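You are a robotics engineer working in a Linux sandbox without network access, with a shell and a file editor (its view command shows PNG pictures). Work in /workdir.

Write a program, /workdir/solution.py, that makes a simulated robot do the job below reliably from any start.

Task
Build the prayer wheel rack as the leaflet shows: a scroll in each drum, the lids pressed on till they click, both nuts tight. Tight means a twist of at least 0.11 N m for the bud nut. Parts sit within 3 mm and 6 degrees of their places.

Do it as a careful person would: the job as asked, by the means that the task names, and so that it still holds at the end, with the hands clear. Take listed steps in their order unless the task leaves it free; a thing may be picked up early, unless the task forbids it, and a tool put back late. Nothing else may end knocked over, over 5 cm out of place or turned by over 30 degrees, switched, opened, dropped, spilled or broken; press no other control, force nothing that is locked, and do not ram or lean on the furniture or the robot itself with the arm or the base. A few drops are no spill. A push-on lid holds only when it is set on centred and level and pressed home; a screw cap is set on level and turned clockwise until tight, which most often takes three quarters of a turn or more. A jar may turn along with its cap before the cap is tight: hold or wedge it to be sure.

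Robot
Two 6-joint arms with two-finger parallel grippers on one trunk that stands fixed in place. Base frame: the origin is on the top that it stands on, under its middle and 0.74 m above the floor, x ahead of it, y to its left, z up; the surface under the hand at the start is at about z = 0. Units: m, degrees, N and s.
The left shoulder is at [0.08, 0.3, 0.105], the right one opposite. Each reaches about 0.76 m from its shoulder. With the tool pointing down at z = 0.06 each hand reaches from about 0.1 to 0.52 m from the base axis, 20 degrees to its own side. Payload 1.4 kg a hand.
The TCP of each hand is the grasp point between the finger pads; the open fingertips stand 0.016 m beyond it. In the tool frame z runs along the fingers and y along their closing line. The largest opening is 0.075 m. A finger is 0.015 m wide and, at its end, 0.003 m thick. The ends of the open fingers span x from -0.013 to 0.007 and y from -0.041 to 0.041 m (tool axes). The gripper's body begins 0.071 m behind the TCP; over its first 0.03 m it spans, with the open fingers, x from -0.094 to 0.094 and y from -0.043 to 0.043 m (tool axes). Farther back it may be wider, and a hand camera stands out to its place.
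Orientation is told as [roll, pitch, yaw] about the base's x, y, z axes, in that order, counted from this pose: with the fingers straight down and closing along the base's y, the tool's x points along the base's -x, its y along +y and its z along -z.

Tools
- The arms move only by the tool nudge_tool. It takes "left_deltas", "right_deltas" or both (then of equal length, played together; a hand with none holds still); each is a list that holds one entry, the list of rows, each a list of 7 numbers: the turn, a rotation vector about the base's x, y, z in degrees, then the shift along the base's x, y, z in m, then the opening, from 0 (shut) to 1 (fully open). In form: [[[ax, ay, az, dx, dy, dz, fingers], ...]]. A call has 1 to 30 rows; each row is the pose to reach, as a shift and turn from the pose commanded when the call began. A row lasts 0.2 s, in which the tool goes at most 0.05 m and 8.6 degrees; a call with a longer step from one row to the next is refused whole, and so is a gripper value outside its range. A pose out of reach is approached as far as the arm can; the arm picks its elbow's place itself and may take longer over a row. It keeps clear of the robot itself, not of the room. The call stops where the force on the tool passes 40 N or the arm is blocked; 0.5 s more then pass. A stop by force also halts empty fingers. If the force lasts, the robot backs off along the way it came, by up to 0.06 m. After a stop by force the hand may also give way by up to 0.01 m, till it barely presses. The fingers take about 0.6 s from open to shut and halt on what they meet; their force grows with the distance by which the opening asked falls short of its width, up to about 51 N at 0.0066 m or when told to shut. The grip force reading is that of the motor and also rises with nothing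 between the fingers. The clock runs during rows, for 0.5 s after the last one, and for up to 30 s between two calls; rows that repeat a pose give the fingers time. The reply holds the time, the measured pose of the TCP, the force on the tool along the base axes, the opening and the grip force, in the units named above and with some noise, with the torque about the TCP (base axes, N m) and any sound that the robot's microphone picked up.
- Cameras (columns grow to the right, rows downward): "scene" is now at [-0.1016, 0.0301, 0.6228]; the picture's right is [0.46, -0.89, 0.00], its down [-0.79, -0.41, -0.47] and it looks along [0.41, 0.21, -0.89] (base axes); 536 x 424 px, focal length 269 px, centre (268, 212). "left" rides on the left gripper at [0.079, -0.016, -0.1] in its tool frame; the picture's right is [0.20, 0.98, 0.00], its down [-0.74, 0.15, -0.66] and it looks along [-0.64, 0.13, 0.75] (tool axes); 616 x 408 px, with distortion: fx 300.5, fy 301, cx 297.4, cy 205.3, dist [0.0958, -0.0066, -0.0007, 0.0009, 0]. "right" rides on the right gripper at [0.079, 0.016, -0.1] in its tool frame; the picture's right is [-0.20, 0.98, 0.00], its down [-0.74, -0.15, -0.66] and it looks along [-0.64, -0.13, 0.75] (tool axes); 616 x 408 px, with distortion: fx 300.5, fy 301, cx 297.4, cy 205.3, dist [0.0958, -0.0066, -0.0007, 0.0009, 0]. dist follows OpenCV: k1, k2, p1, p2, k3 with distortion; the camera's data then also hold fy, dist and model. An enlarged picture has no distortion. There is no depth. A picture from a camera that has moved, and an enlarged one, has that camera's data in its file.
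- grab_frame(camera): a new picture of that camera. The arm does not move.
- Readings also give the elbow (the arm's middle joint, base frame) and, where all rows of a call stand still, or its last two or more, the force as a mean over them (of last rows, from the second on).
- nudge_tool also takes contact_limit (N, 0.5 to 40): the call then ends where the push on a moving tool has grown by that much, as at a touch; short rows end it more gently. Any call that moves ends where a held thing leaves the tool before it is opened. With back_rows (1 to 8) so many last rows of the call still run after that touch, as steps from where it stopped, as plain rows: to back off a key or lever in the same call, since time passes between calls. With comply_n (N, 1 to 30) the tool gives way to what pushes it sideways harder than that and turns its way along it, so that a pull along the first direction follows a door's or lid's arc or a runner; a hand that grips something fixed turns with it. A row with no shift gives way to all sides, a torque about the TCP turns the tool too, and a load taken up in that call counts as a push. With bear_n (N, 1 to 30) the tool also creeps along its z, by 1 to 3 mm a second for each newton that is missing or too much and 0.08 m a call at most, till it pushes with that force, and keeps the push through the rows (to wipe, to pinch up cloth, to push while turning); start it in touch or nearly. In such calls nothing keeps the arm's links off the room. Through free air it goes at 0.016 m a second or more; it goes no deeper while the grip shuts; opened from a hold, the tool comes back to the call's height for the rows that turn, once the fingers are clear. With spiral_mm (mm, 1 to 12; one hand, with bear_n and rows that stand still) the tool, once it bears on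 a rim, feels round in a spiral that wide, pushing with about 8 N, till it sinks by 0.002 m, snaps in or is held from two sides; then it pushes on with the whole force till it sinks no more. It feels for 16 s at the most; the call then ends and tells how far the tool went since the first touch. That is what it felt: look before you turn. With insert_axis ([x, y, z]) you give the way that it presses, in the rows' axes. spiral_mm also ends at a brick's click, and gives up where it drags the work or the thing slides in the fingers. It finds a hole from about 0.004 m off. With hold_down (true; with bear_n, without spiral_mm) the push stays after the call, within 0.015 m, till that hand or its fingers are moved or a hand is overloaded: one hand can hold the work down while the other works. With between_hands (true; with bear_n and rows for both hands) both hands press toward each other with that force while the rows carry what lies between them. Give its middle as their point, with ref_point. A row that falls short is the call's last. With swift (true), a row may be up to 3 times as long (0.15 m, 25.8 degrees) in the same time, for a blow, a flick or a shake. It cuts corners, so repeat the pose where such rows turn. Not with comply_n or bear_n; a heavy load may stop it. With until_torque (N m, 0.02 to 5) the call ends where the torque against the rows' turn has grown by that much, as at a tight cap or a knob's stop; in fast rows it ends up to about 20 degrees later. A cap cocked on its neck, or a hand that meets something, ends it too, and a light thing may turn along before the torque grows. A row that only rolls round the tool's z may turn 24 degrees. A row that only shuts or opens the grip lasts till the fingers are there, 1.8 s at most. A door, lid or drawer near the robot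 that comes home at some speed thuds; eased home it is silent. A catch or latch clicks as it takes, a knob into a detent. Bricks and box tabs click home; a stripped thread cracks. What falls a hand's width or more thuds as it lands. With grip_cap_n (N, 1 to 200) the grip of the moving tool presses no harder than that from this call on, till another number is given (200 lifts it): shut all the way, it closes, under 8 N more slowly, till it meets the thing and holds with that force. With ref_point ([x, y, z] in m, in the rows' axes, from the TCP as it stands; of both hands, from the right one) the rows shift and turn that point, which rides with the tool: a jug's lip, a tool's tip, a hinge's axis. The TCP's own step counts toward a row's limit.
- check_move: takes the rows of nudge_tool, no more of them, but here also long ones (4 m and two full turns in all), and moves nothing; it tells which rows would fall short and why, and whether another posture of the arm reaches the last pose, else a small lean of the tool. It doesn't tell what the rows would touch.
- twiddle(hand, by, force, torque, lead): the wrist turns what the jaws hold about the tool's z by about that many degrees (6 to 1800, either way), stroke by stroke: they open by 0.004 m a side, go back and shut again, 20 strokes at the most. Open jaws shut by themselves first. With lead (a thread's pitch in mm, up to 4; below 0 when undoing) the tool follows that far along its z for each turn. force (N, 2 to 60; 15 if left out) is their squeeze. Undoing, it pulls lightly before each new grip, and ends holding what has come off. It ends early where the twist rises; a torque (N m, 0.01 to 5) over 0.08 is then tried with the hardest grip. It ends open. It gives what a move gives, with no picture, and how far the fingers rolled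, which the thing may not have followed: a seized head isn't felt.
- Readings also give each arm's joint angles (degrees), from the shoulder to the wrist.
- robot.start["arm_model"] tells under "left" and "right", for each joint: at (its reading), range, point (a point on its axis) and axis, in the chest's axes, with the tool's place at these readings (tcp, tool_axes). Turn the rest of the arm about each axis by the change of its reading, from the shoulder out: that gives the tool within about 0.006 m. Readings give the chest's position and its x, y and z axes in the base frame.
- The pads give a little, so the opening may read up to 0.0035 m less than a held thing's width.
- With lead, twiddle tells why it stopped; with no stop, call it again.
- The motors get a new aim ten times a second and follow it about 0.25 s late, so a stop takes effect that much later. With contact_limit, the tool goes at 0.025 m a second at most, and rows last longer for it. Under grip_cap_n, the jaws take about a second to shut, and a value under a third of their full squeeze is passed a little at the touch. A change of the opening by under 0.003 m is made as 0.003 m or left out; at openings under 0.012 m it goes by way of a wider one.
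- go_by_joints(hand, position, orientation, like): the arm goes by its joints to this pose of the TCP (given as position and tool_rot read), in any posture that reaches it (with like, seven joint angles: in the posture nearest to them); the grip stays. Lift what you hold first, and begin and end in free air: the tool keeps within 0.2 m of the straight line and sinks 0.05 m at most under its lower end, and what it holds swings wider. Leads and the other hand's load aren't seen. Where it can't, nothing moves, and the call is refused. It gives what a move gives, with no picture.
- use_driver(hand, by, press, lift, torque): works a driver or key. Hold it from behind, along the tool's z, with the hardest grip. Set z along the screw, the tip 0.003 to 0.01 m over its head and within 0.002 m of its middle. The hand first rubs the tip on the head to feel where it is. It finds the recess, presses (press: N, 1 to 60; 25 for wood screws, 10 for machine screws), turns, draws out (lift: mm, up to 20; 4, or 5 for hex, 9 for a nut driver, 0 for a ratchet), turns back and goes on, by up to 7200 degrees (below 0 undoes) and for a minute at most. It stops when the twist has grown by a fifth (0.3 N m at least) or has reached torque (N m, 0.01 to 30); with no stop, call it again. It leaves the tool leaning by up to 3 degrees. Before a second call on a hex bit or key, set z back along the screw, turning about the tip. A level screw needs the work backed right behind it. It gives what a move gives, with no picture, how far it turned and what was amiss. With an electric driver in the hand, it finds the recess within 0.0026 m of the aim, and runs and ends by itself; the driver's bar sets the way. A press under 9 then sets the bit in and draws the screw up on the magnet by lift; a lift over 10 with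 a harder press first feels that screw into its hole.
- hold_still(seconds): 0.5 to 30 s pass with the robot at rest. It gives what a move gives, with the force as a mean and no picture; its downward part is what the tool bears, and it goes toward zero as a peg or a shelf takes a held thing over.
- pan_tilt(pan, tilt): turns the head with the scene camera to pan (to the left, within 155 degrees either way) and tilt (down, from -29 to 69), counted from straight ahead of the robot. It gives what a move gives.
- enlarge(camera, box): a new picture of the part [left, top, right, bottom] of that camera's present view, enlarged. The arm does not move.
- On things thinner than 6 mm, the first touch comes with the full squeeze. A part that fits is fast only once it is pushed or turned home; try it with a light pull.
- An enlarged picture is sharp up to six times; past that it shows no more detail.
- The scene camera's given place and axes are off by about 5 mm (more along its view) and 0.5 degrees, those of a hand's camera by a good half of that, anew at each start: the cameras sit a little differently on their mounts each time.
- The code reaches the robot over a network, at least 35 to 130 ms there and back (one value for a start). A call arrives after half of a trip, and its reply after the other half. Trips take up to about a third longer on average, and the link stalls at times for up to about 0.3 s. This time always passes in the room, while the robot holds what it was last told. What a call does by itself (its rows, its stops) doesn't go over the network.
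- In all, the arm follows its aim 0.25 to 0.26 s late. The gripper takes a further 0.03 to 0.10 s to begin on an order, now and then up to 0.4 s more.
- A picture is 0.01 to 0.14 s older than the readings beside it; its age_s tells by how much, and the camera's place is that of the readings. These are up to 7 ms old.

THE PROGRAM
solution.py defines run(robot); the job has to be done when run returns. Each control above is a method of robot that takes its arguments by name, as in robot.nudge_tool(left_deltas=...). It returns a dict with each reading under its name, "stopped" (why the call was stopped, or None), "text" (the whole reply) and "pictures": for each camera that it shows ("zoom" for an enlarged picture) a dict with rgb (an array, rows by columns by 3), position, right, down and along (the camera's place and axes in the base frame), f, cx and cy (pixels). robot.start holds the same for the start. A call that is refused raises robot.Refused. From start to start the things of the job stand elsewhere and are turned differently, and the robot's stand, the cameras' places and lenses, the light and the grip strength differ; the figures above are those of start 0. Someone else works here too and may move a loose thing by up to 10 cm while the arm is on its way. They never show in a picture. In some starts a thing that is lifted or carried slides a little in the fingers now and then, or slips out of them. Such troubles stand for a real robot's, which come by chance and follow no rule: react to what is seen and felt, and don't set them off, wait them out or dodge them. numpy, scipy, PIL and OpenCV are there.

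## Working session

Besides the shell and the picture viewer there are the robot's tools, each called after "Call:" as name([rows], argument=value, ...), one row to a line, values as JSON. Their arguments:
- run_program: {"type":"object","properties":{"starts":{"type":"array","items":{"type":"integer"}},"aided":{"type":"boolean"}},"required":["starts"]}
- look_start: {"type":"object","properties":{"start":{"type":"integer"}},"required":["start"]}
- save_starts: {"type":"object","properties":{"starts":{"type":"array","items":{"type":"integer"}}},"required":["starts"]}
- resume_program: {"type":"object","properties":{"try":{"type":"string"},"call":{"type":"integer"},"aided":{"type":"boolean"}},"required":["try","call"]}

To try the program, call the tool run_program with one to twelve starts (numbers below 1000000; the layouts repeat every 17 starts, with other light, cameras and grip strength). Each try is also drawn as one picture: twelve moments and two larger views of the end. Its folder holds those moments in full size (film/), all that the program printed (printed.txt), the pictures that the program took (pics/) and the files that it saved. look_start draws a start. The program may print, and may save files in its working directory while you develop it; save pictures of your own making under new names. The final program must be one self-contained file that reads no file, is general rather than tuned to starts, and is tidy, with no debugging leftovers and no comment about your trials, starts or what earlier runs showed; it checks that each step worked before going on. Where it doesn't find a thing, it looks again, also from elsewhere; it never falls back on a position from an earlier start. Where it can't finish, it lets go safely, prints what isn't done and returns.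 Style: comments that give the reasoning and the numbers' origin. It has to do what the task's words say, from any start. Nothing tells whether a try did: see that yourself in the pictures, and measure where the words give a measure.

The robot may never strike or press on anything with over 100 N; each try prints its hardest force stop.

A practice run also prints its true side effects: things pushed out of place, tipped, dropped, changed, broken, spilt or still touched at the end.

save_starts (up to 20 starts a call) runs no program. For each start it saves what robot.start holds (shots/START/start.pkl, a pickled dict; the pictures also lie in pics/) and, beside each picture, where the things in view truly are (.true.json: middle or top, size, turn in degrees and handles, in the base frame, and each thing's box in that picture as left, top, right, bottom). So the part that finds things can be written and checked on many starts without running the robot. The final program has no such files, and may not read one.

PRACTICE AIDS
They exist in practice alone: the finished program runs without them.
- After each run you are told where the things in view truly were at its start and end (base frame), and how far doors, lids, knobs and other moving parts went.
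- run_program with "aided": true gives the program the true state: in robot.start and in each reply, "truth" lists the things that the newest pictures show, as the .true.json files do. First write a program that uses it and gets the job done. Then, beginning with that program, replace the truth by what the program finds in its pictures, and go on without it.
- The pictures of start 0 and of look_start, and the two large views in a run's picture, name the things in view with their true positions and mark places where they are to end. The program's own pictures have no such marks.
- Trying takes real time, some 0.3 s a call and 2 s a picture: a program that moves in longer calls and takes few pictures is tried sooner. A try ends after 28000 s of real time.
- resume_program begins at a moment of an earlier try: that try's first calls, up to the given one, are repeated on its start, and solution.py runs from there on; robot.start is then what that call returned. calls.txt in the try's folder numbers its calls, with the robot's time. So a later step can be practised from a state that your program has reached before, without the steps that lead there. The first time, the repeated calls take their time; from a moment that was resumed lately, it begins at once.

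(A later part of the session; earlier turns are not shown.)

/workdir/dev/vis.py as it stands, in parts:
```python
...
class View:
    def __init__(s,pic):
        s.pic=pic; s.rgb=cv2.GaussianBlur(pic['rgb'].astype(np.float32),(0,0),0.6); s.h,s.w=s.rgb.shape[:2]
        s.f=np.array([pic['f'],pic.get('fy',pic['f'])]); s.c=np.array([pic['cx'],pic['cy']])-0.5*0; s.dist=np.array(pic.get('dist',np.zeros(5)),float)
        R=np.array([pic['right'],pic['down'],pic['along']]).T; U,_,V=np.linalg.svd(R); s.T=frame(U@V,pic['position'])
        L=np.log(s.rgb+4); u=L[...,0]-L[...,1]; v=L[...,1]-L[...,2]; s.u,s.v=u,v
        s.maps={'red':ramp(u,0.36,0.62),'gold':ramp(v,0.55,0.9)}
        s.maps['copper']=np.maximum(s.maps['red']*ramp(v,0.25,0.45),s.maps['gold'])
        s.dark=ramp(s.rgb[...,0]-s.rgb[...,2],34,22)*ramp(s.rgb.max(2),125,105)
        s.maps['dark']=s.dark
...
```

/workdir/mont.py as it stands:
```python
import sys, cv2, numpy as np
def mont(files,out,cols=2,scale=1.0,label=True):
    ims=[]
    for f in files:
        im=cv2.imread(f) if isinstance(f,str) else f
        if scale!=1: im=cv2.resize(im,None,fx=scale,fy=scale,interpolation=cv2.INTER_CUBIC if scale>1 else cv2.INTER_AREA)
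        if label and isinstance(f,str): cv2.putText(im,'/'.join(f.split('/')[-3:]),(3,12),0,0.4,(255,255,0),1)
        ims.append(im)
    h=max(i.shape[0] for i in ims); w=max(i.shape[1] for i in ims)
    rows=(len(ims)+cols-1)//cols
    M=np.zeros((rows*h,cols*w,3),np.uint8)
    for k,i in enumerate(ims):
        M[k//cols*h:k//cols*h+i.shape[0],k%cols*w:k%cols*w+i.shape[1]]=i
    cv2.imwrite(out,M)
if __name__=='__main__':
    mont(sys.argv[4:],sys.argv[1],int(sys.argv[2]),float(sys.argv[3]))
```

View /workdir/pics/m.png

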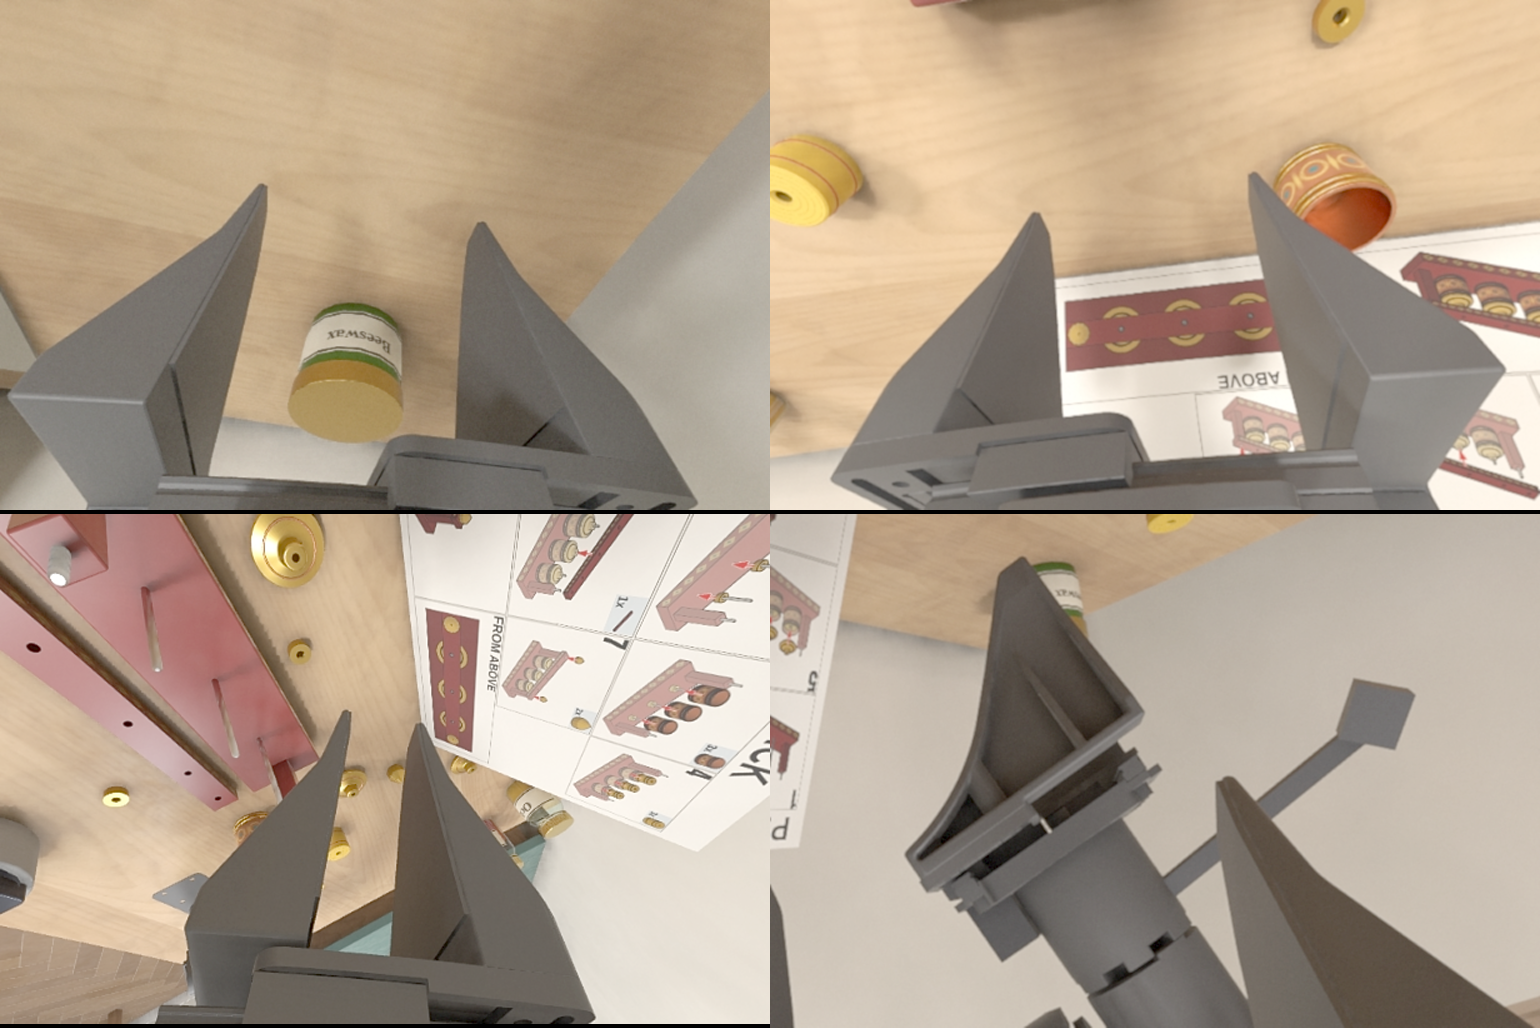

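```bash
mkdir -p /workdir/src; cd /workdir; cat > src/a_geometry.py <<'E'
import itertools

import cv2
import numpy as np
from scipy.spatial.transform import Rotation

inv, norm = np.linalg.inv, np.linalg.norm
MM = 1e-3
UP = np.array([0, 0, 1.0])


# ---------------------------------------------------------------------------------------------
# Rigid motions. A pose is a 4 x 4 matrix; a small step is (rotation vector in rad, shift in m).
# ---------------------------------------------------------------------------------------------

def unit(v):
    return v / np.maximum(norm(v, axis=-1, keepdims=True), 1e-12)


def ramp(x, lo, hi):
    return np.clip((x - lo) / (hi - lo), 0, 1)


def shift(x=0.0, y=0.0, z=0.0):
    T = np.eye(4)
    T[:3, 3] = x, y, z
    return T


def turn(axis, degrees):
    """Rotation about axis 0, 1 or 2; an array of angles gives an array of poses."""
    a = np.radians(degrees)
    i, j = (axis + 1) % 3, (axis + 2) % 3
    T = np.zeros(np.shape(a) + (4, 4))
    T[..., axis, axis] = T[..., 3, 3] = 1
    T[..., i, i] = T[..., j, j] = np.cos(a)
    T[..., j, i] = np.sin(a)
    T[..., i, j] = -np.sin(a)
    return T


def step(d):
    T = shift(*d[3:])
    T[:3, :3] = Rotation.from_rotvec(d[:3]).as_matrix()
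    return T


def gap(A, B):
    """The step, in A's axes, that leads from pose A to pose B."""
    T = inv(A) @ B
    return np.r_[Rotation.from_matrix(T[:3, :3]).as_rotvec(), T[:3, 3]]


def apply(T, P):
    return np.asarray(P, float) @ np.swapaxes(T[..., :3, :3], -1, -2) + (
        T[:3, 3] if T.ndim == 2 else T[..., None, :3, 3])


def spread(degrees, mm):
    """Covariance of a step, from standard deviations (one number or one per axis)."""
    return np.diag(np.r_[np.radians(degrees) * np.ones(3), np.multiply(mm, MM) * np.ones(3)] ** 2)


def heading(v):
    return np.degrees(np.arctan2(v[..., 1], v[..., 0]))


# ---------------------------------------------------------------------------------------------
# Arm kinematics. The lengths are those of robot.start["arm_model"]. Joints, in degrees: base,
# shoulder, elbow, wrist pitch, wrist yaw, roll, with the same signs for both arms.
# ---------------------------------------------------------------------------------------------

SIDE = {"left": 1, "right": -1}
SHOULDER, UPPER_ARM, FOREARM, ELBOW_BEND, WRIST = 0.02, 0.264, 0.25224, 13.76, 0.074
ROLL_TO_TCP = shift(0.044, 0, 0.1662)
DOWN = turn(1, 180)  # the tool at orientation [0, 0, 0]
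LIMITS = np.array([[-148, -88, 14, -88, -88, -118], [148, 118, 175, 88, 88, 118]])


def base_of(hand):
    return np.array([0.06, 0.3 * SIDE[hand], 0.105])


def links(hand, q):
    """Poses of shoulder, elbow, wrist pitch, wrist yaw and TCP; q may be an array of postures."""
    q = np.asarray(q, float).T
    shoulder = shift(*base_of(hand)) @ turn(2, q[0]) @ shift(x=SHOULDER) @ turn(1, q[1])
    elbow = shoulder @ shift(z=UPPER_ARM) @ turn(1, q[2] - ELBOW_BEND)
    pitch = elbow @ shift(z=FOREARM) @ turn(1, q[3] + ELBOW_BEND - 180)
    yaw = pitch @ shift(z=-WRIST) @ turn(0, q[4])
    return shoulder, elbow, pitch, yaw, yaw @ turn(2, q[5]) @ DOWN @ ROLL_TO_TCP


def forward(hand, q):
    return links(hand, q)[-1]


def inverse(hand, T):
    """The posture (elbow up) for a TCP pose or an array of them; NaN where out of reach."""
    T = T @ inv(ROLL_TO_TCP) @ DOWN
    c = T[..., :3, 3] - base_of(hand)
    base = heading(c)
    M = turn(2, -base) @ T
    pitch = np.arctan2(M[..., 0, 2], M[..., 2, 2])
    r = np.hypot(c[..., 0], c[..., 1]) + WRIST * np.sin(pitch) - SHOULDER
    z = c[..., 2] + WRIST * np.cos(pitch)
    cosine = (r * r + z * z - UPPER_ARM ** 2 - FOREARM ** 2) / (2 * UPPER_ARM * FOREARM)
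    bend = np.arccos(np.where(np.abs(cosine) <= 1, cosine, np.nan))
    lift = np.arctan2(r, z) - np.arctan2(FOREARM * np.sin(bend), UPPER_ARM + FOREARM * np.cos(bend))
    lift, elbow = np.degrees(lift), np.degrees(bend) + ELBOW_BEND
    return np.stack([base, lift, elbow, np.degrees(pitch) + 180 - lift - elbow,
                     np.degrees(np.arcsin(np.clip(-M[..., 1, 2], -1, 1))),
                     np.degrees(np.arctan2(M[..., 1, 0], M[..., 1, 1]))], -1)


def room_in_joints(q):
    """Degrees left to the nearest joint limit; below 0 for a posture that can't be taken."""
    return np.nan_to_num(np.minimum(q - LIMITS[0], LIMITS[1] - q).min(-1), nan=-99)


def pointing(yaw, tilt):
    """Tool orientation with a level closing line, the fingers tilted from plumb toward yaw."""
    return turn(2, yaw) @ turn(1, -np.asarray(tilt)) @ DOWN
E
cat > src/b_vision.py <<'E'


# ---------------------------------------------------------------------------------------------
# Pictures, and shapes whose outlines are fitted to them
# ---------------------------------------------------------------------------------------------

def sample(image, uv):
    """Bilinear samples of an image at an array of pixel positions."""
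    flat = uv.reshape(-1, 2).astype(np.float32)
    if not len(flat):
        return np.zeros(uv.shape[:-1] + image.shape[2:])
    rows = np.pad(flat, ((0, -len(flat) % 1024), (0, 0))).reshape(-1, 1024, 2)
    out = cv2.remap(image, rows, None, cv2.INTER_LINEAR, borderMode=cv2.BORDER_REPLICATE)
    return out.reshape(-1, *image.shape[2:])[:len(flat)].reshape(uv.shape[:-1] + image.shape[2:])


class View:
    """A picture with its lens, and maps (0 to 1) of where it shows which material."""

    def __init__(self, picture):
        self.picture = picture  #DEV
        self.rgb = cv2.GaussianBlur(picture["rgb"].astype(np.float32), (0, 0), 0.6)
        self.size = np.array(self.rgb.shape[1::-1])
        self.f = np.array([picture["f"], picture.get("fy", picture["f"])])
        self.centre = np.array([picture["cx"], picture["cy"]])
        self.dist = np.array(picture.get("dist", np.zeros(5)), float)
        self.told = shift(*picture["position"])
        axes = np.array([picture["right"], picture["down"], picture["along"]]).T
        self.told[:3, :3] = Rotation.from_matrix(axes).as_matrix()
        # Ratios of the channels don't depend on the brightness. With u = log R/G, v = log G/B
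        # the table is at (0.26, 0.38) give or take 0.06, grey and white near (0.05, 0.05), brass
        # and paper at v > 0.9, copper at u > 0.6, and lacquer, even with a sheen, at u > v + 0.2.
        log = np.log(self.rgb + 4)
        u, v = log[..., 0] - log[..., 1], log[..., 1] - log[..., 2]
        gold = ramp(v, 0.55, 0.9)
        self.warmth = u + v
        self.maps = {"gold": gold,
                     "copper": np.maximum(gold, ramp(u, 0.4, 0.62) * ramp(v, 0.25, 0.45)),
                     "red": ramp(u - v, 0.03, 0.22) * ramp(u, 0.08, 0.18),
                     "black": ramp(self.rgb[..., 0], 110, 70) * ramp(u + v, 0.75, 0.5),
                     "wood": ((np.abs(u - 0.28) < 0.17) & (np.abs(v - 0.42) < 0.2)).astype(np.float32)}

    def project(self, P):
        """Pixels of points given in the camera's axes."""
        depth = np.maximum(P[..., 2], 1e-3)
        x, y = P[..., 0] / depth, P[..., 1] / depth
        k1, k2, p1, p2, _ = self.dist
        r2 = np.minimum(x * x + y * y, 4)
        k = 1 + r2 * (k1 + k2 * r2)
        return np.stack([x * k + 2 * p1 * x * y + p2 * (r2 + 2 * x * x),
                         y * k + p1 * (r2 + 2 * y * y) + 2 * p2 * x * y], -1) * self.f + self.centre

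    def on_level(self, camera, uv, z):
        """Where the ray of a pixel meets the level z, or None."""
        plain = np.reshape((uv - self.centre) / self.f, (1, 1, 2))
        ray = camera[:3, :3] @ np.r_[cv2.undistortPoints(plain, np.eye(3), self.dist).ravel(), 1]
        return camera[:3, 3] + ray * (z - camera[2, 3]) / ray[2] if ray[2] < -0.1 else None

    def inside(self, uv, margin=2):
        return ((uv > margin) & (uv < self.size - 1 - margin)).all(-1)


# Each shape gives its outline as seen from an eye (points, and the outward normals of the planes
# of sight through them), and tells which points it hides from that eye. Shapes are given in mm.

class Box:
    def __init__(self, centre, size, colour="red", bevel=1.6):
        self.centre, self.half = np.multiply(centre, MM), np.multiply(size, MM / 2)
        self.colour, self.bevel = colour, bevel * MM

    def outline(self, eye):
        e, core, P, N = eye - self.centre, self.half - self.bevel, [], []
        for k, a, b in itertools.product(range(3), (-1, 1), (-1, 1)):
            i, j = (k + 1) % 3, (k + 2) % 3
            if (e[i] * a > self.half[i]) != (e[j] * b > self.half[j]):
                count = max(2, round(self.half[k] / (2.5 * MM)))
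                Q = np.zeros((count, 3))
                Q[:, k] = ((np.arange(count) + 0.5) / count * 2 - 1) * (core[k] - MM)
                Q[:, i], Q[:, j] = a * core[i], b * core[j]
                n = unit(np.cross(np.eye(3)[k], Q - e))
                N.append(n * np.sign(n[:, i] * a + n[:, j] * b)[:, None])
                P.append(self.centre + Q + self.bevel * N[-1])
        return np.vstack(P + [np.zeros((0, 3))]), np.vstack(N + [np.zeros((0, 3))])

    def hides(self, eye, P, grow):
        d = eye - P + 1e-12
        a, b = (self.centre - self.half - grow - P) / d, (self.centre + self.half + grow - P) / d
        near, far = np.minimum(a, b).max(1), np.maximum(a, b).min(1)
        return (far > near) & (far > 0) & (near < 1)

    def distance(self, P):
        d = np.abs(P - self.centre) - self.half
        return norm(np.maximum(d, 0), axis=-1) + np.minimum(d.max(-1), 0)


class Turned:
    """A convex body of revolution; the profile lists (radius, height) from the bottom up."""

    def __init__(self, profile, colour, x=0, pitch=2):
        self.r, self.z = np.transpose(profile) * MM
        self.centre, self.colour, self.pitch = np.array([x * MM, 0, 0]), colour, pitch * MM

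    def outline(self, eye):
        e, r, z = eye - self.centre, self.r, self.z
        # Each face (bottom, the bands, top) is seen up to some angle round from the eye's side.
        # A band ends there in a straight edge; a corner ring shows between two such angles.
        n = np.vstack([[0, -1], unit(np.c_[np.diff(z), -np.diff(r)]), [0, 1]])
        cosine = (n[:, 0] * np.r_[r[0], r] - n[:, 1] * (e[2] - np.r_[z[0], z])) / np.maximum(
            n[:, 0] * norm(e[:2]), 1e-9)
        end, rows = np.arccos(np.clip(cosine, -1, 1)), []  # angle, radius, height, tangent
        for k in range(len(r)):
            count = round(abs(end[k + 1] - end[k]) * r[k] / self.pitch)
            rows += [(end[k] + (end[k + 1] - end[k]) * (i + 0.5) / count, r[k], z[k], 0, 1, 0)
                     for i in range(count)]
            if k + 1 < len(r) and abs(cosine[k + 1]) < 1:
                dr, dz = r[k + 1] - r[k], z[k + 1] - z[k]
                count = round(np.hypot(dr, dz) / self.pitch)
                rows += [(end[k + 1], r[k] + dr * (i + 0.5) / count, z[k] + dz * (i + 0.5) / count,
                          dr, 0, dz) for i in range(count)]
        rows = np.reshape(rows, (-1, 6))
        rows = np.vstack([rows, rows * [-1, 1, 1, 1, 1, 1]])
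        a = np.arctan2(e[1], e[0]) + rows[:, 0]
        out = np.c_[np.cos(a), np.sin(a), 0 * a]
        Q = rows[:, 1:2] * out + rows[:, 2:3] * UP
        N = unit(np.cross(rows[:, 3:4] * out + rows[:, 4:5] * np.cross(UP, out) + rows[:, 5:] * UP, Q - e))
        return self.centre + Q, N * np.sign(((Q - z.mean() * UP) * N).sum(1))[:, None]

    def beyond(self, P):
        """How far points lie outside the profile, to the side (negative inside)."""
        return np.hypot(P[..., 0] - self.centre[0], P[..., 1]) - np.interp(P[..., 2], self.z, self.r)

    def hides(self, eye, P, grow):
        p, d = P - self.centre, eye - P + 1e-12
        a, b = (d[:, :2] ** 2).sum(1), (p[:, :2] * d[:, :2]).sum(1)
        root = np.sqrt(np.maximum(b * b - a * ((p[:, :2] ** 2).sum(1) - (self.r.max() + grow) ** 2), 0))
        low, high = (self.z[0] - grow - p[:, 2]) / d[:, 2], (self.z[-1] + grow - p[:, 2]) / d[:, 2]
        near = np.maximum(np.maximum((-b - root) / a, np.minimum(low, high)), 0)
        far = np.minimum(np.minimum((-b + root) / a, np.maximum(low, high)), 1)
        t = near[:, None] + (far - near)[:, None] * np.linspace(0.03, 0.97, 7)
        return (far > near) & (self.beyond(P[:, None] + t[..., None] * d[:, None]) < grow).any(1)

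    def distance(self, P):
        d = np.stack([self.beyond(P), np.maximum(self.z[0] - P[..., 2], P[..., 2] - self.z[-1])], -1)
        return norm(np.maximum(d, 0), axis=-1) + np.minimum(d.max(-1), 0)


class Ring:
    """A circle that shows as a plain edge from above (facing 1) or from below (facing -1)."""
    colour = "plain"

    def __init__(self, r, z, x=0, facing=1):
        self.r, self.centre, self.facing = r * MM, np.array([x, 0, z]) * MM, facing

    def outline(self, eye):
        count = max(12, round(np.pi * self.r / MM)) * int((eye - self.centre)[2] * self.facing > 0)
        a = np.linspace(0, 2 * np.pi, count, endpoint=False)
        out = np.c_[np.cos(a), np.sin(a), 0 * a]
        Q = self.centre + self.r * out
        N = unit(np.cross(np.cross(UP, out), Q - eye))
        return Q, N * np.sign((N * out).sum(1))[:, None]

    def hides(self, eye, P, grow):
        return np.zeros(len(P), bool)

    def distance(self, P):
        return np.ones(P.shape[:-1])


class Wedge:
    """A length of a finger between two sections, each (z, x of the back, x of the front, thickness)."""

    def __init__(self, sections, inner, side, colour):
        self.corners = np.array([[[x, side * (inner + y * MM), z * MM] for x, y in
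                                  ((back * MM, 0), (front * MM, 0), (front * MM, thick), (back * MM, thick))]
                                 for z, back, front, thick in sections])
        a, b = self.corners
        self.middle, self.colour = self.corners.mean((0, 1)), colour
        normals = np.vstack([unit(np.cross(np.roll(a, -1, 0) - a, b - a)), UP, UP])
        points = np.vstack([a, a[0], b[0]])
        self.normals = normals * np.sign(((points - self.middle) * normals).sum(1))[:, None]
        self.levels = (self.normals * points).sum(1)

    def outline(self, eye):
        seen, (a, b) = self.normals[:4] @ eye > self.levels[:4], self.corners
        P, N = [np.zeros((0, 3))], [np.zeros((0, 3))]
        for k in np.flatnonzero(seen != np.roll(seen, 1)):
            count = max(2, round(abs(b[k, 2] - a[k, 2]) / (1.5 * MM)))
            P.append(a[k] + (b[k] - a[k]) * ((np.arange(count) + 0.5) / count)[:, None])
            n = unit(np.cross(b[k] - a[k], P[-1] - eye))
            N.append(n * np.sign(((P[-1] - self.middle) * n).sum(1))[:, None])
        return np.vstack(P), np.vstack(N)

    def hides(self, eye, P, grow):
        rate = (eye - P) @ self.normals.T + 1e-12
        t = (self.levels + grow - P @ self.normals.T) / rate
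        near, far = np.where(rate < 0, t, 0).max(1), np.where(rate > 0, t, 1).min(1)
        return far > np.maximum(near, 0)


def outline(shapes, eye, others=()):
    """Visible outline points, normals and materials. others: (pose of this in that, its shapes)."""
    parts = [(i, *shape.outline(eye)) for i, shape in enumerate(shapes) if shape.colour]
    P, N = np.vstack([p[1] for p in parts]), np.vstack([p[2] for p in parts])
    owner = np.concatenate([np.full(len(p[1]), p[0]) for p in parts])
    lifted, keep = P + unit(eye - P) * 2 * MM, np.ones(len(P), bool)
    for i, shape in enumerate(shapes):
        keep &= (owner == i) | ~shape.hides(eye, lifted, 0.2 * MM)
    for T, screen in others:
        far_eye, far_points = apply(T, eye), apply(T, lifted)
        for shape in screen:
            keep &= ~shape.hides(far_eye, far_points, 0.6 * MM)
    return P[keep], N[keep], np.array([shapes[i].colour for i in owner[keep]], str)


def in_pixels(view, T, P, N):
    """Outline points in the picture: pixels, normals, pixels per step of the model, and if in view."""
    points, normals, tiny = apply(T, P), N @ T[:3, :3].T, 1e-5
    uv = view.project(points)
    along = unit(view.project(points + tiny * np.cross(normals, unit(points))) - uv)
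    n = np.c_[along[:, 1], -along[:, 0]]
    rate = ((view.project(points + tiny * normals) - uv) * n).sum(1)[:, None] / tiny
    return uv, n * np.sign(rate), np.c_[np.cross(P, N), N] * np.abs(rate), (points[:, 2] > 0.02) & view.inside(uv)


def search(view, shapes, T, cov, others=(), rounds=6, count=400):
    """Coarse pose (model to camera): an annealed random search, within the covariance cov, for the
    outline that has the model's material on its inner side and not on its outer side."""
    rng, root, colour = np.random.default_rng(0), np.linalg.cholesky(cov), shapes[0].colour
    X = np.zeros((1, 6))
    for level in range(rounds):
        best, width = T @ step(root @ X[0]), 0.5 ** level
        P, N, C = outline(shapes, inv(best)[:3, 3], others if level > 1 else ())
        pick = np.flatnonzero(C == colour)
        pick = pick[::max(1, len(pick) // 120)]
        uv, n, J, shown = in_pixels(view, best, P[pick], N[pick])
        if shown.sum() < 5:
            break
        doubt = np.sqrt(np.median(((J[shown] @ root) ** 2).sum(1))) * width
        blur = max(1.0, min(0.3 * doubt, 0.2 * np.ptp(uv[shown], axis=0).min()))
        if doubt < 0.7:
            break
        image = cv2.GaussianBlur(view.maps[colour], (0, 0), 0.7 * blur)
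        X = np.vstack([X, X[rng.integers(len(X), size=count)] + rng.normal(size=(count, 6)) * width])
        D = X @ root.T
        R = T[:3, :3] @ Rotation.from_rotvec(D[:, :3]).as_matrix()
        U = view.project(P[pick] @ R.transpose(0, 2, 1) + apply(T, D[:, 3:])[:, None])
        contrast = (sample(image, U - 1.3 * blur * n) - sample(image, U + 1.3 * blur * n)) * view.inside(U, 0)
        score = contrast.sum(1) / max(shown.sum(), 0.3 * len(pick)) - 0.004 * (X ** 2).sum(1)
        X = X[np.argsort(-score)[:count // (20 if level < rounds // 2 else 60)]]
    return T @ step(root @ X[0])


def edges(view, uv, n, C, reach):
    """The four likeliest edges along each normal: their offsets in pixels and their weights."""
    d = np.arange(-reach - 3, reach + 3.01, 0.5)
    line, across = uv[:, None] + d[:, None] * n[:, None], np.c_[-n[:, 1], n[:, 0]][:, None]
    rgb = sum(sample(view.rgb, line + k * across) for k in (-1.2, 0, 1.2)) / 3
    change, light = norm(rgb[:, 8:-4] - rgb[:, 4:-8], axis=2), rgb.mean(2) + 25
    contrast, fits = change / np.sqrt(light[:, 10:-2] * light[:, 2:-10]), np.ones(change.shape)
    for colour in set(C):
        k = C == colour
        if colour in view.maps:  # that material inside, and best another one outside
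            m = sample(view.maps[colour], line[k])
            fits[k] = 0.25 * m[:, 1:-11] + 0.75 * np.clip(m[:, 1:-11] - m[:, 11:-1], -0.3, 1)
        elif colour == "steel":  # greyer than what lies behind it
            m = sample(view.warmth, line[k])
            fits[k] = ramp(m[:, 10:-2] - m[:, 2:-10], -0.02, 0.12)
    weight = np.maximum(fits, 0) * contrast / (contrast + 0.12) * view.inside(line[:, 6:-6], 1)
    before, here, after = change[:, :-2], change[:, 1:-1], change[:, 2:]
    weight = weight[:, 1:-1] * ((here >= before) & (here > after))
    offset = d[7:-7] + 0.25 * (before - after) / np.minimum(before - 2 * here + after, -1e-6)
    best = np.argsort(-weight, 1)[:, :4]
    return np.take_along_axis(offset, best, 1), np.take_along_axis(weight, best, 1)


def fit(view, shapes, T, prior, cov, others=(), reaches=(7, 4, 3)):
    """Fine pose from the edges near the outline at T, weighed against the pose prior (covariance
    cov). Returns the pose, its covariance, the share of the outline found and its point count."""
    W = inv(cov)
    for reach in reaches:
        P, N, C = outline(shapes, inv(T)[:3, 3], others)
        uv, n, J, shown = in_pixels(view, T, P, N)
        if shown.sum() < 8:
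            return T, cov, 0.0, 0
        offset, weight = edges(view, uv[shown], n[shown], C[shown], reach)
        J, x, off_prior = J[shown], np.zeros(6), gap(prior, T)
        for sigma in np.geomspace(0.45 * reach, max(0.5, 0.15 * reach), 6):
            w = weight * np.exp(-0.5 * ((offset - (J @ x)[:, None]) / sigma) ** 2)
            w /= w.sum(1, keepdims=True) + 0.08
            found = w.sum(1)
            # Neighbouring points err alike, so each counts as twice as noisy as it is.
            H = J.T @ (J * found[:, None]) / (2 * sigma) ** 2 + W
            x = np.linalg.solve(H, J.T @ (w * offset).sum(1) / (2 * sigma) ** 2 - W @ off_prior)
        T = T @ step(x)
    fit.last = dict(P=P[shown], M=N[shown], C=C[shown], J=J, w=found, res=(w * offset).sum(1) / np.maximum(found, 1e-9) - J @ x)  #DEV
    return T, inv(H), found.mean(), len(found)
E
cat > dev/lib.py <<'E'
import glob,os,sys,pickle,json,time
sys.path[:0]=['/workdir','/workdir/dev']
for _f in sorted(glob.glob('/workdir/src/*.py')): exec(compile(open(_f).read(),_f,'exec'))
from mont import mont
from scipy.spatial import cKDTree
np.set_printoptions(linewidth=220,precision=3,suppress=True)
def adjoint(T):
    R,t=T[:3,:3],T[:3,3]; A=np.zeros((6,6)); A[:3,:3]=A[3:,3:]=R; A[3:,:3]=np.cross(t,R.T).T; return A
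def camcov(T,rot,mm):
    A=adjoint(inv(T)); return A@spread(rot,mm)@A.T
def draw(view,shapes,T,others=(),k=2,im=None,col=(0,255,0),gamma=1):
    if im is None: im=cv2.resize((255*(cv2.cvtColor(view.picture['rgb'],cv2.COLOR_RGB2BGR)/255.)**gamma).astype(np.uint8),None,fx=k,fy=k,interpolation=cv2.INTER_CUBIC)
    P,M,C=outline(shapes,inv(T)[:3,3],others); uv,n,g,ok=in_pixels(view,T,P,M)
    for p in uv[ok]: cv2.circle(im,tuple(int(x) for x in np.round(((p+.5)*k-.5)*8)),7,col,-1,cv2.LINE_AA,3)
    return im
def refine(make,dims,free,obs,iters=6,reaches=(6,4,3),minshare=0.35,prior=0.05):
    """obs: list of [view,T,cov,T0,others,extra kwargs]"""
    dims=dict(dims)
    for it in range(iters):
        A=np.eye(len(free))*prior; b=np.zeros(len(free)); shares=[]; rs=[]
        for o in obs:
            v,T,cov,T0,others,kw=o; S=make(**dims,**kw)
            T,c,sh,n=fit(v,S,T,T0,cov,others,reaches=reaches); F=fit.last; o[1]=T; shares.append(sh)
            if sh<minshare: continue
            eye=inv(T)[:3,3]; P0,M0,_=outline(S,eye,others); D=[]; g=norm(F['J'][:,3:],axis=1)
            for k in free:
                d=dict(dims); d[k]+=0.01; P1,M1,_=outline(make(**d,**kw),eye,others)
                j=cKDTree(np.c_[P1,M1*0.003]).query(np.c_[F['P'],F['M']*0.003])[1]
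                D.append(np.clip(((P1[j]-F['P'])*F['M']).sum(1)/0.01,-0.002,0.002)*g)
            D=np.array(D).T; w=F['w']; J=F['J']; W=inv(cov); H=J.T@(J*w[:,None])+W; B=J.T@(D*w[:,None])
            A+=D.T@(D*w[:,None])-B.T@np.linalg.solve(H,B); b+=D.T@(w*F['res'])-B.T@np.linalg.solve(H,J.T@(w*F['res'])-W@gap(T0,T)); rs.append(np.sqrt((w*F['res']**2).sum()/w.sum()))
        x=np.linalg.solve(A,b)
        for k,dx in zip(free,x): dims[k]+=float(np.clip(dx,-1.5,1.5))
        if it in(0,iters-1): print(it,'share %.2f/%.2f rms %.3f'%(np.median(shares),min(shares),np.median(rs)),{k:round(dims[k],2) for k in free})
    print('sd',np.round(np.sqrt(np.diag(inv(A))),2))
    return dims
def read_pose(r,h):
    T=shift(*r[h+'_position']); T[:3,:3]=Rotation.from_euler('xyz',r[h+'_tool_rot'],degrees=True).as_matrix(); return T@DOWN
E
cat > dev/t7.py <<'E'
from lib import *
def fingers(width,z=(16,10,-2,-20,-45,-68),**d):
    sec=[(z[i],d['b%d'%i],d['f%d'%i],d['t%d'%i]) for i in range(len(z))]
    return [Wedge(sec[i:i+2],width/2,s,'black' if i<4 else None) for s in(-1,1) for i in range(len(z)-1)]
dims={}
for i,(b,f,t) in enumerate([(-1,4,2),(-7,7,3.5),(-17,8,6),(-33,9,12),(-58,10.5,20),(-95,12,28)]): dims.update({'b%d'%i:b,'f%d'%i:f,'t%d'%i:t})
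obs=[]
for s in range(17):
    S=pickle.load(open(f'/workdir/shots/{s}/start.pkl','rb'))
    for h in SIDE:
        v=View(S['pictures'][h]); T0=inv(v.told)@read_pose(S,h); cov=camcov(T0,0.4,3)
        T=search(v,fingers(0.075,**dims),T0,cov); obs.append([v,T,cov,T0,(),dict(width=0.075)])
mont([draw(o[0],fingers(0.075,**dims),o[1],k=1.25,gamma=.6) for o in obs[:2]]+[np.dstack([cv2.resize(o[0].maps['black'],None,fx=1.25,fy=1.25)*255]*3).astype(np.uint8) for o in obs[:2]],'/workdir/pics/m.png',2)
E
cd dev; python t7.py
```

```text
(no output)
```

View /workdir/pics/m.png

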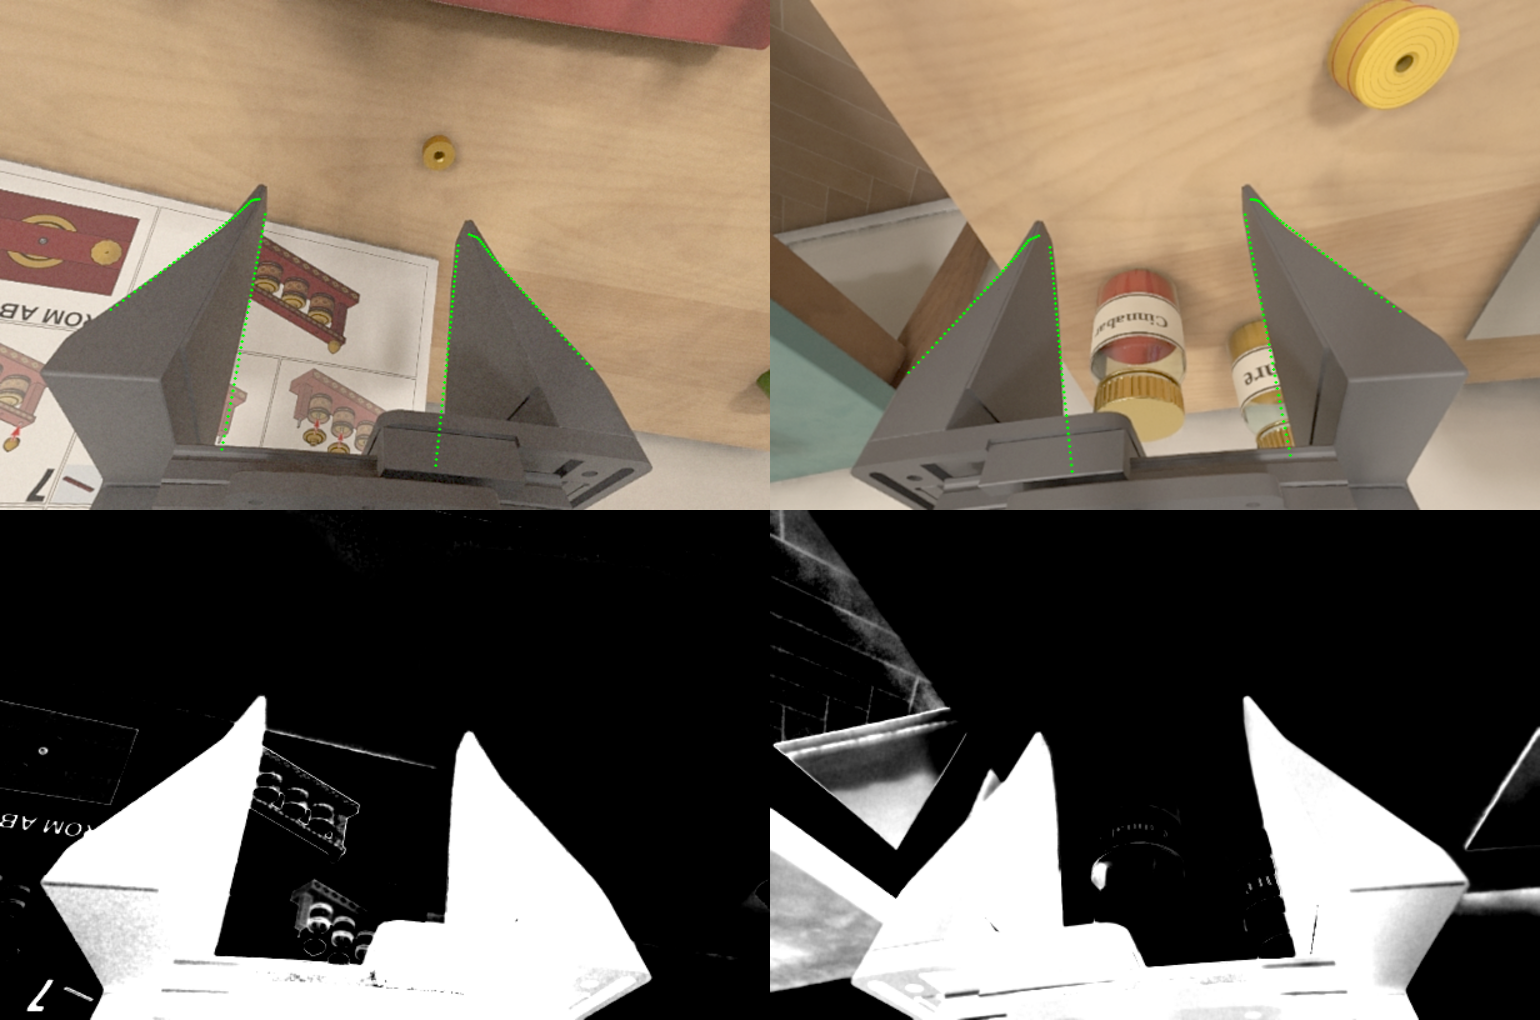

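```bash
cd /workdir; cat > dev/t7.py <<'E'
from lib import *
def fingers(width,z0,z=(0,11,-3,-22,-45,-62),**d):
    z=(z0,)+z[1:]
    sec=[(z[i],d['b%d'%i],d['f%d'%i],d['t%d'%i]) for i in range(len(z))]
    return [Wedge(sec[i:i+2],width/2,s,'black' if i<4 else None) for s in(-1,1) for i in range(len(z)-1)]
dims=dict(z0=17)
for i,(b,f,t) in enumerate([(4,7.5,2),(-4,7.5,3.2),(-17,8,6),(-35,9,12),(-58,10.5,20),(-85,12,26)]): dims.update({'b%d'%i:b,'f%d'%i:f,'t%d'%i:t})
obs=[]
for s in range(17):
    S=pickle.load(open(f'/workdir/shots/{s}/start.pkl','rb'))
    for h in SIDE:
        v=View(S['pictures'][h]); T0=inv(v.told)@read_pose(S,h); cov=camcov(T0,0.3,2.5)
        T=search(v,fingers(0.075,**dims),T0,cov); obs.append([v,T,cov,T0,(),dict(width=0.075)])
L=pickle.load(open('/workdir/runs/008_start1/log.pkl','rb'))
side=[]
for t,a,r in L:
    v=View(list(r['pictures'].values())[0]); w=a['left_gripper_width']
    if t.startswith('grip') and t.endswith('_z'):
        T0=inv(v.told)@read_pose(a,'left'); cov=camcov(T0,5,15)+spread(2,3); T=search(v,fingers(w,**dims),T0,cov,rounds=8); side.append([v,T,cov,T0,(),dict(width=w)])
    if t in('own0.3','drum lid_held'):
        T0=inv(v.told)@read_pose(a,'left'); cov=camcov(T0,0.3,2.5); obs.append([v,search(v,fingers(w,**dims),T0,cov),cov,T0,(),dict(width=w)])
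free=[k for k in dims if k[1]!='5']
dims=refine(fingers,dims,free,obs+side,iters=8,prior=0.3)
pickle.dump(dims,open('fing.pkl','wb'))
d=np.array([gap(inv(o[3]),inv(o[1])) for o in obs[:34]]); d[:,:3]*=57.3; d[:,3:]*=1000; print(d.mean(0),d.std(0))
mont([draw(o[0],fingers(**o[5],**dims),o[1],k=1.25,gamma=.6) for o in obs[:1]+obs[-1:]+side],'/workdir/pics/m.png',2)
E
cd dev; time python t7.py
```

```text
0 share 0.46/0.38 rms 0.533 {'z0': 18.5, 'b0': 5.5, 'f0': 6.18, 't0': 1.77, 'b1': -5.5, 'f1': 6.58, 't1': 3.41, 'b2': -17.34, 'f2': 7.07, 't2': 5.62, 'b3': -33.93, 'f3': 8.38, 't3': 11.09, 'b4': -57.48, 'f4': 9.0, 't4': 20.16}
7 share 0.72/0.54 rms 0.424 {'z0': 18.72, 'b0': 5.66, 'f0': 6.02, 't0': -0.95, 'b1': -10.76, 'f1': 6.22, 't1': 2.7, 'b2': -21.64, 'f2': 5.75, 't2': 5.0, 'b3': -33.68, 'f3': 7.79, 't3': 8.6, 'b4': -52.03, 'f4': 8.52, 't4': 17.7}
sd [0.77 1.32 0.6  0.77 0.28 0.24 0.1  0.23 0.22 0.08 0.24 0.23 0.11 0.33 0.26 0.2 ]
[ 0.125  0.018  0.04  -0.482  0.016  0.497] [0.149 0.147 0.407 1.357 1.464 3.765]
real	0m13.613s
user	0m13.339s
sys	0m0.476s
```

View /workdir/pics/m.png

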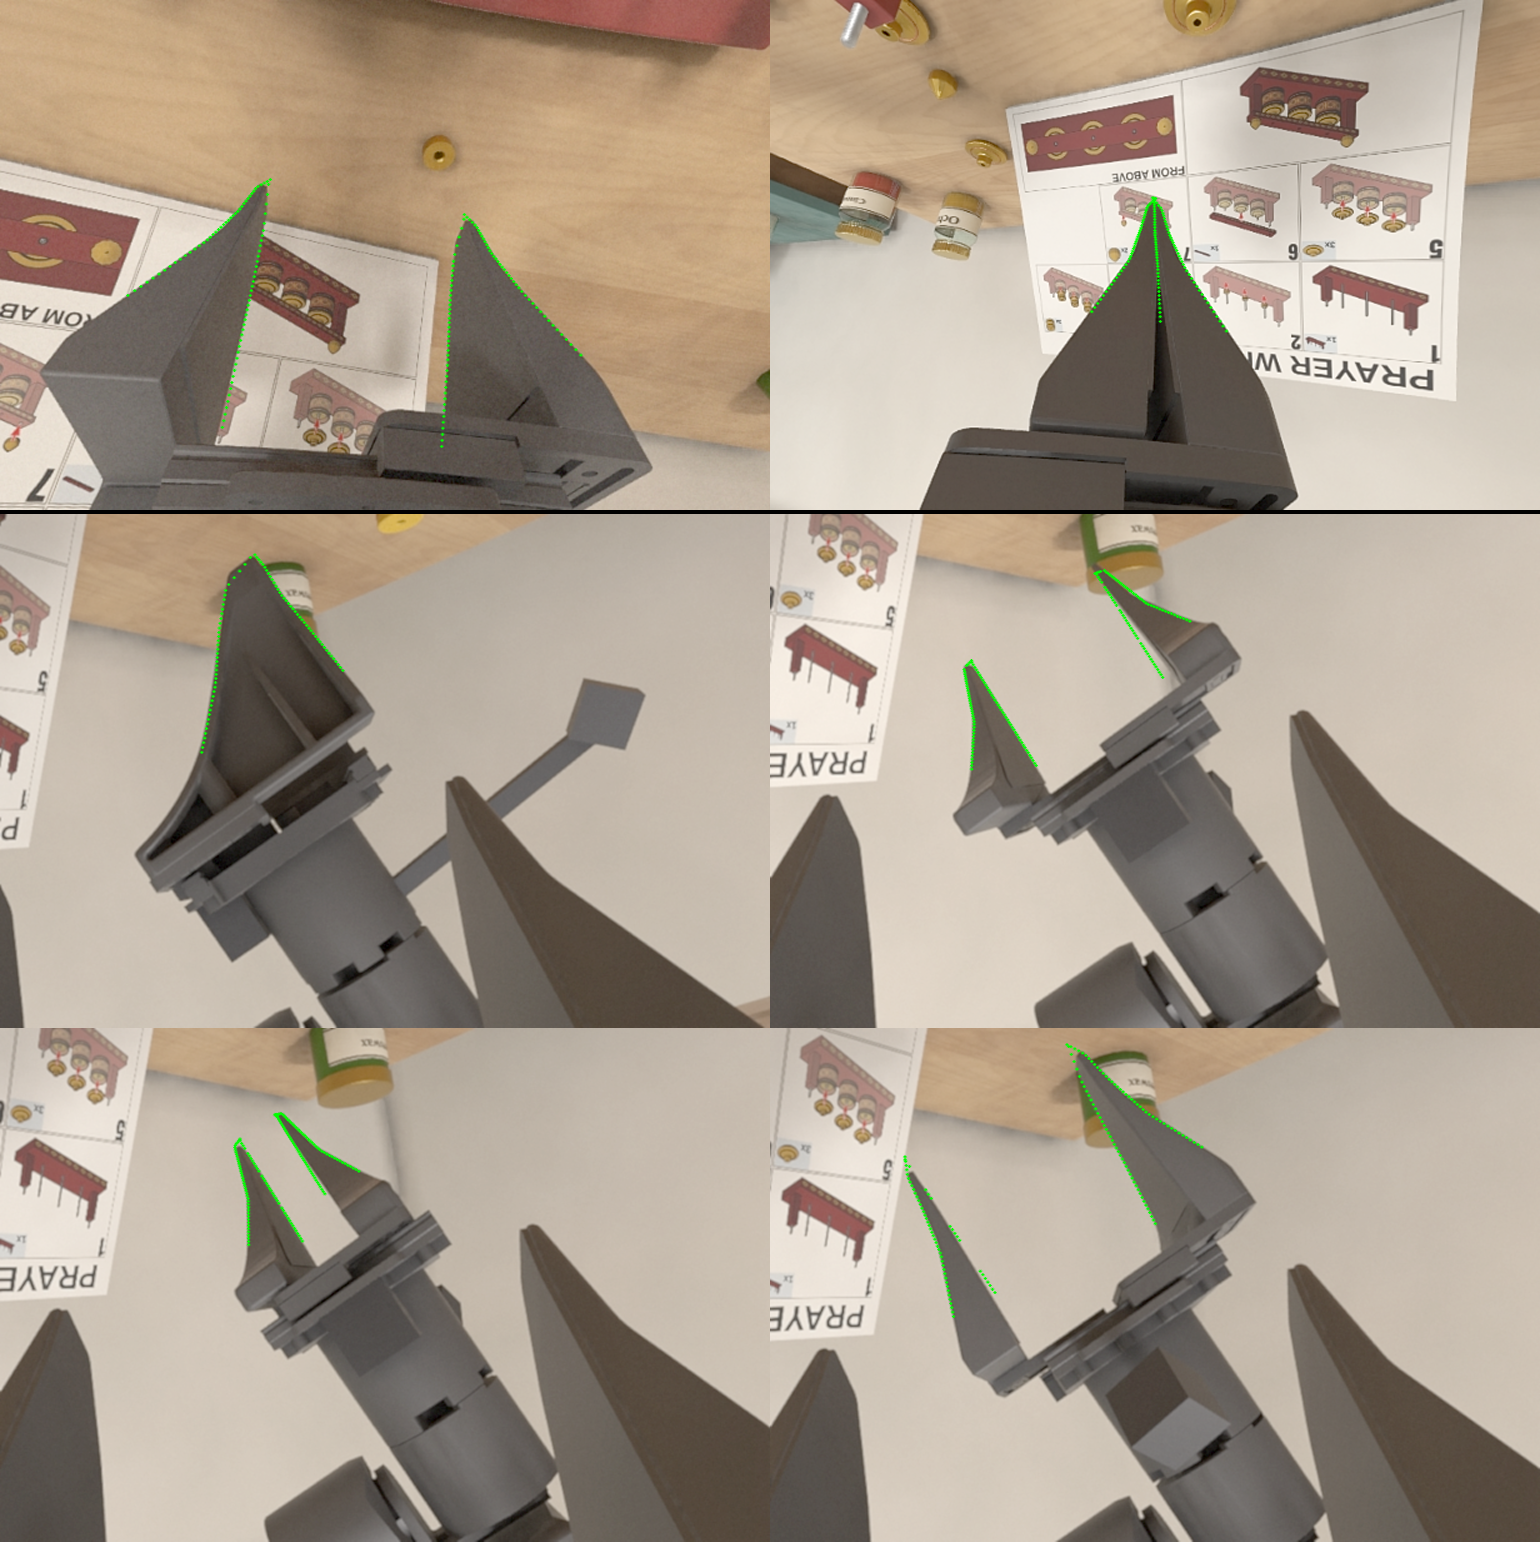

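```bash
cd /workdir; python - <<'E'
s=open('src/b_vision.py').read()
a=s.index('class Wedge:'); b=s.index('        a, b = self.corners\n')
s=s[:a]+'''class Wedge:
    """A length of one finger between two sections, each (z, x back, x front, y inside, y outside)."""

    def __init__(self, sections, width, side, colour):
        self.corners = np.array([[(back, inner, z), (front, inner, z), (front, outer, z), (back, outer, z)]
                                 for z, back, front, inner, outer in sections]) * MM
        self.corners[..., 1] = side * (self.corners[..., 1] + width / 2)
'''+s[b:]
open('src/b_vision.py','w').write(s)
s=open('dev/t7.py').read()
a=s.index('def fingers'); b=s.index('obs=[]')
s=s[:a]+'''def fingers(width,z=(16,10,-3,-20,-45,-62),**d):
    sec=[(z[i],d['b%d'%i],d['f%d'%i],d['i%d'%i],d['t%d'%i]) for i in range(len(z))]
    return [Wedge(sec[i:i+2],width,s,'black' if i<4 else None) for s in(-1,1) for i in range(len(z)-1)]
dims=dict()
for i,(b,f,n,t) in enumerate([(-5,5,0,2),(-11,6,0.2,3),(-21,6,0.6,5),(-33,7.5,1.2,8.3),(-52,8.5,2,18),(-85,10,2.5,25)]): dims.update({'b%d'%i:b,'f%d'%i:f,'i%d'%i:n,'t%d'%i:t})
'''+s[b:]
s=s.replace("free=[k for k in dims if k[1]!='5']","free=[k for k in dims if k[1]!='5' and k!='i0']")
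s=s.replace("obs[:1]+obs[-1:]+side],'/workdir/pics/m.png',2)","obs[:2]+obs[-1:]+side[:1]],'/workdir/pics/m.png',2)")
open('dev/t7.py','w').write(s)
E
cd dev; time python t7.py
```

```text
0 share 0.77/0.58 rms 0.435 {'b0': -3.5, 'f0': 4.89, 't0': 0.98, 'b1': -9.5, 'f1': 6.1, 'i1': -0.15, 't1': 2.58, 'b2': -19.5, 'f2': 5.78, 'i2': -0.18, 't2': 4.82, 'b3': -33.19, 'f3': 6.84, 'i3': 0.73, 't3': 7.89, 'b4': -53.5, 'f4': 7.0, 'i4': 1.92, 't4': 18.53}
7 share 0.82/0.66 rms 0.198 {'b0': 5.04, 'f0': -1.28, 't0': -3.08, 'b1': -2.63, 'f1': 7.27, 'i1': -0.88, 't1': 1.27, 'b2': -14.18, 'f2': 7.29, 'i2': -1.04, 't2': 3.54, 'b3': -28.85, 'f3': 7.9, 'i3': -0.2, 't3': 6.4, 'b4': -50.69, 'f4': 8.08, 'i4': 1.18, 't4': 16.85}
sd [1.53 0.88 0.99 0.57 0.39 0.1  0.15 0.48 0.37 0.09 0.12 0.45 0.37 0.09 0.12 0.5  0.4  0.1  0.22]
[-0.036  0.048  0.018 -0.564  2.153 -2.553] [0.131 0.123 0.197 1.408 1.514 3.728]
real	0m15.176s
user	0m14.993s
sys	0m0.388s
```

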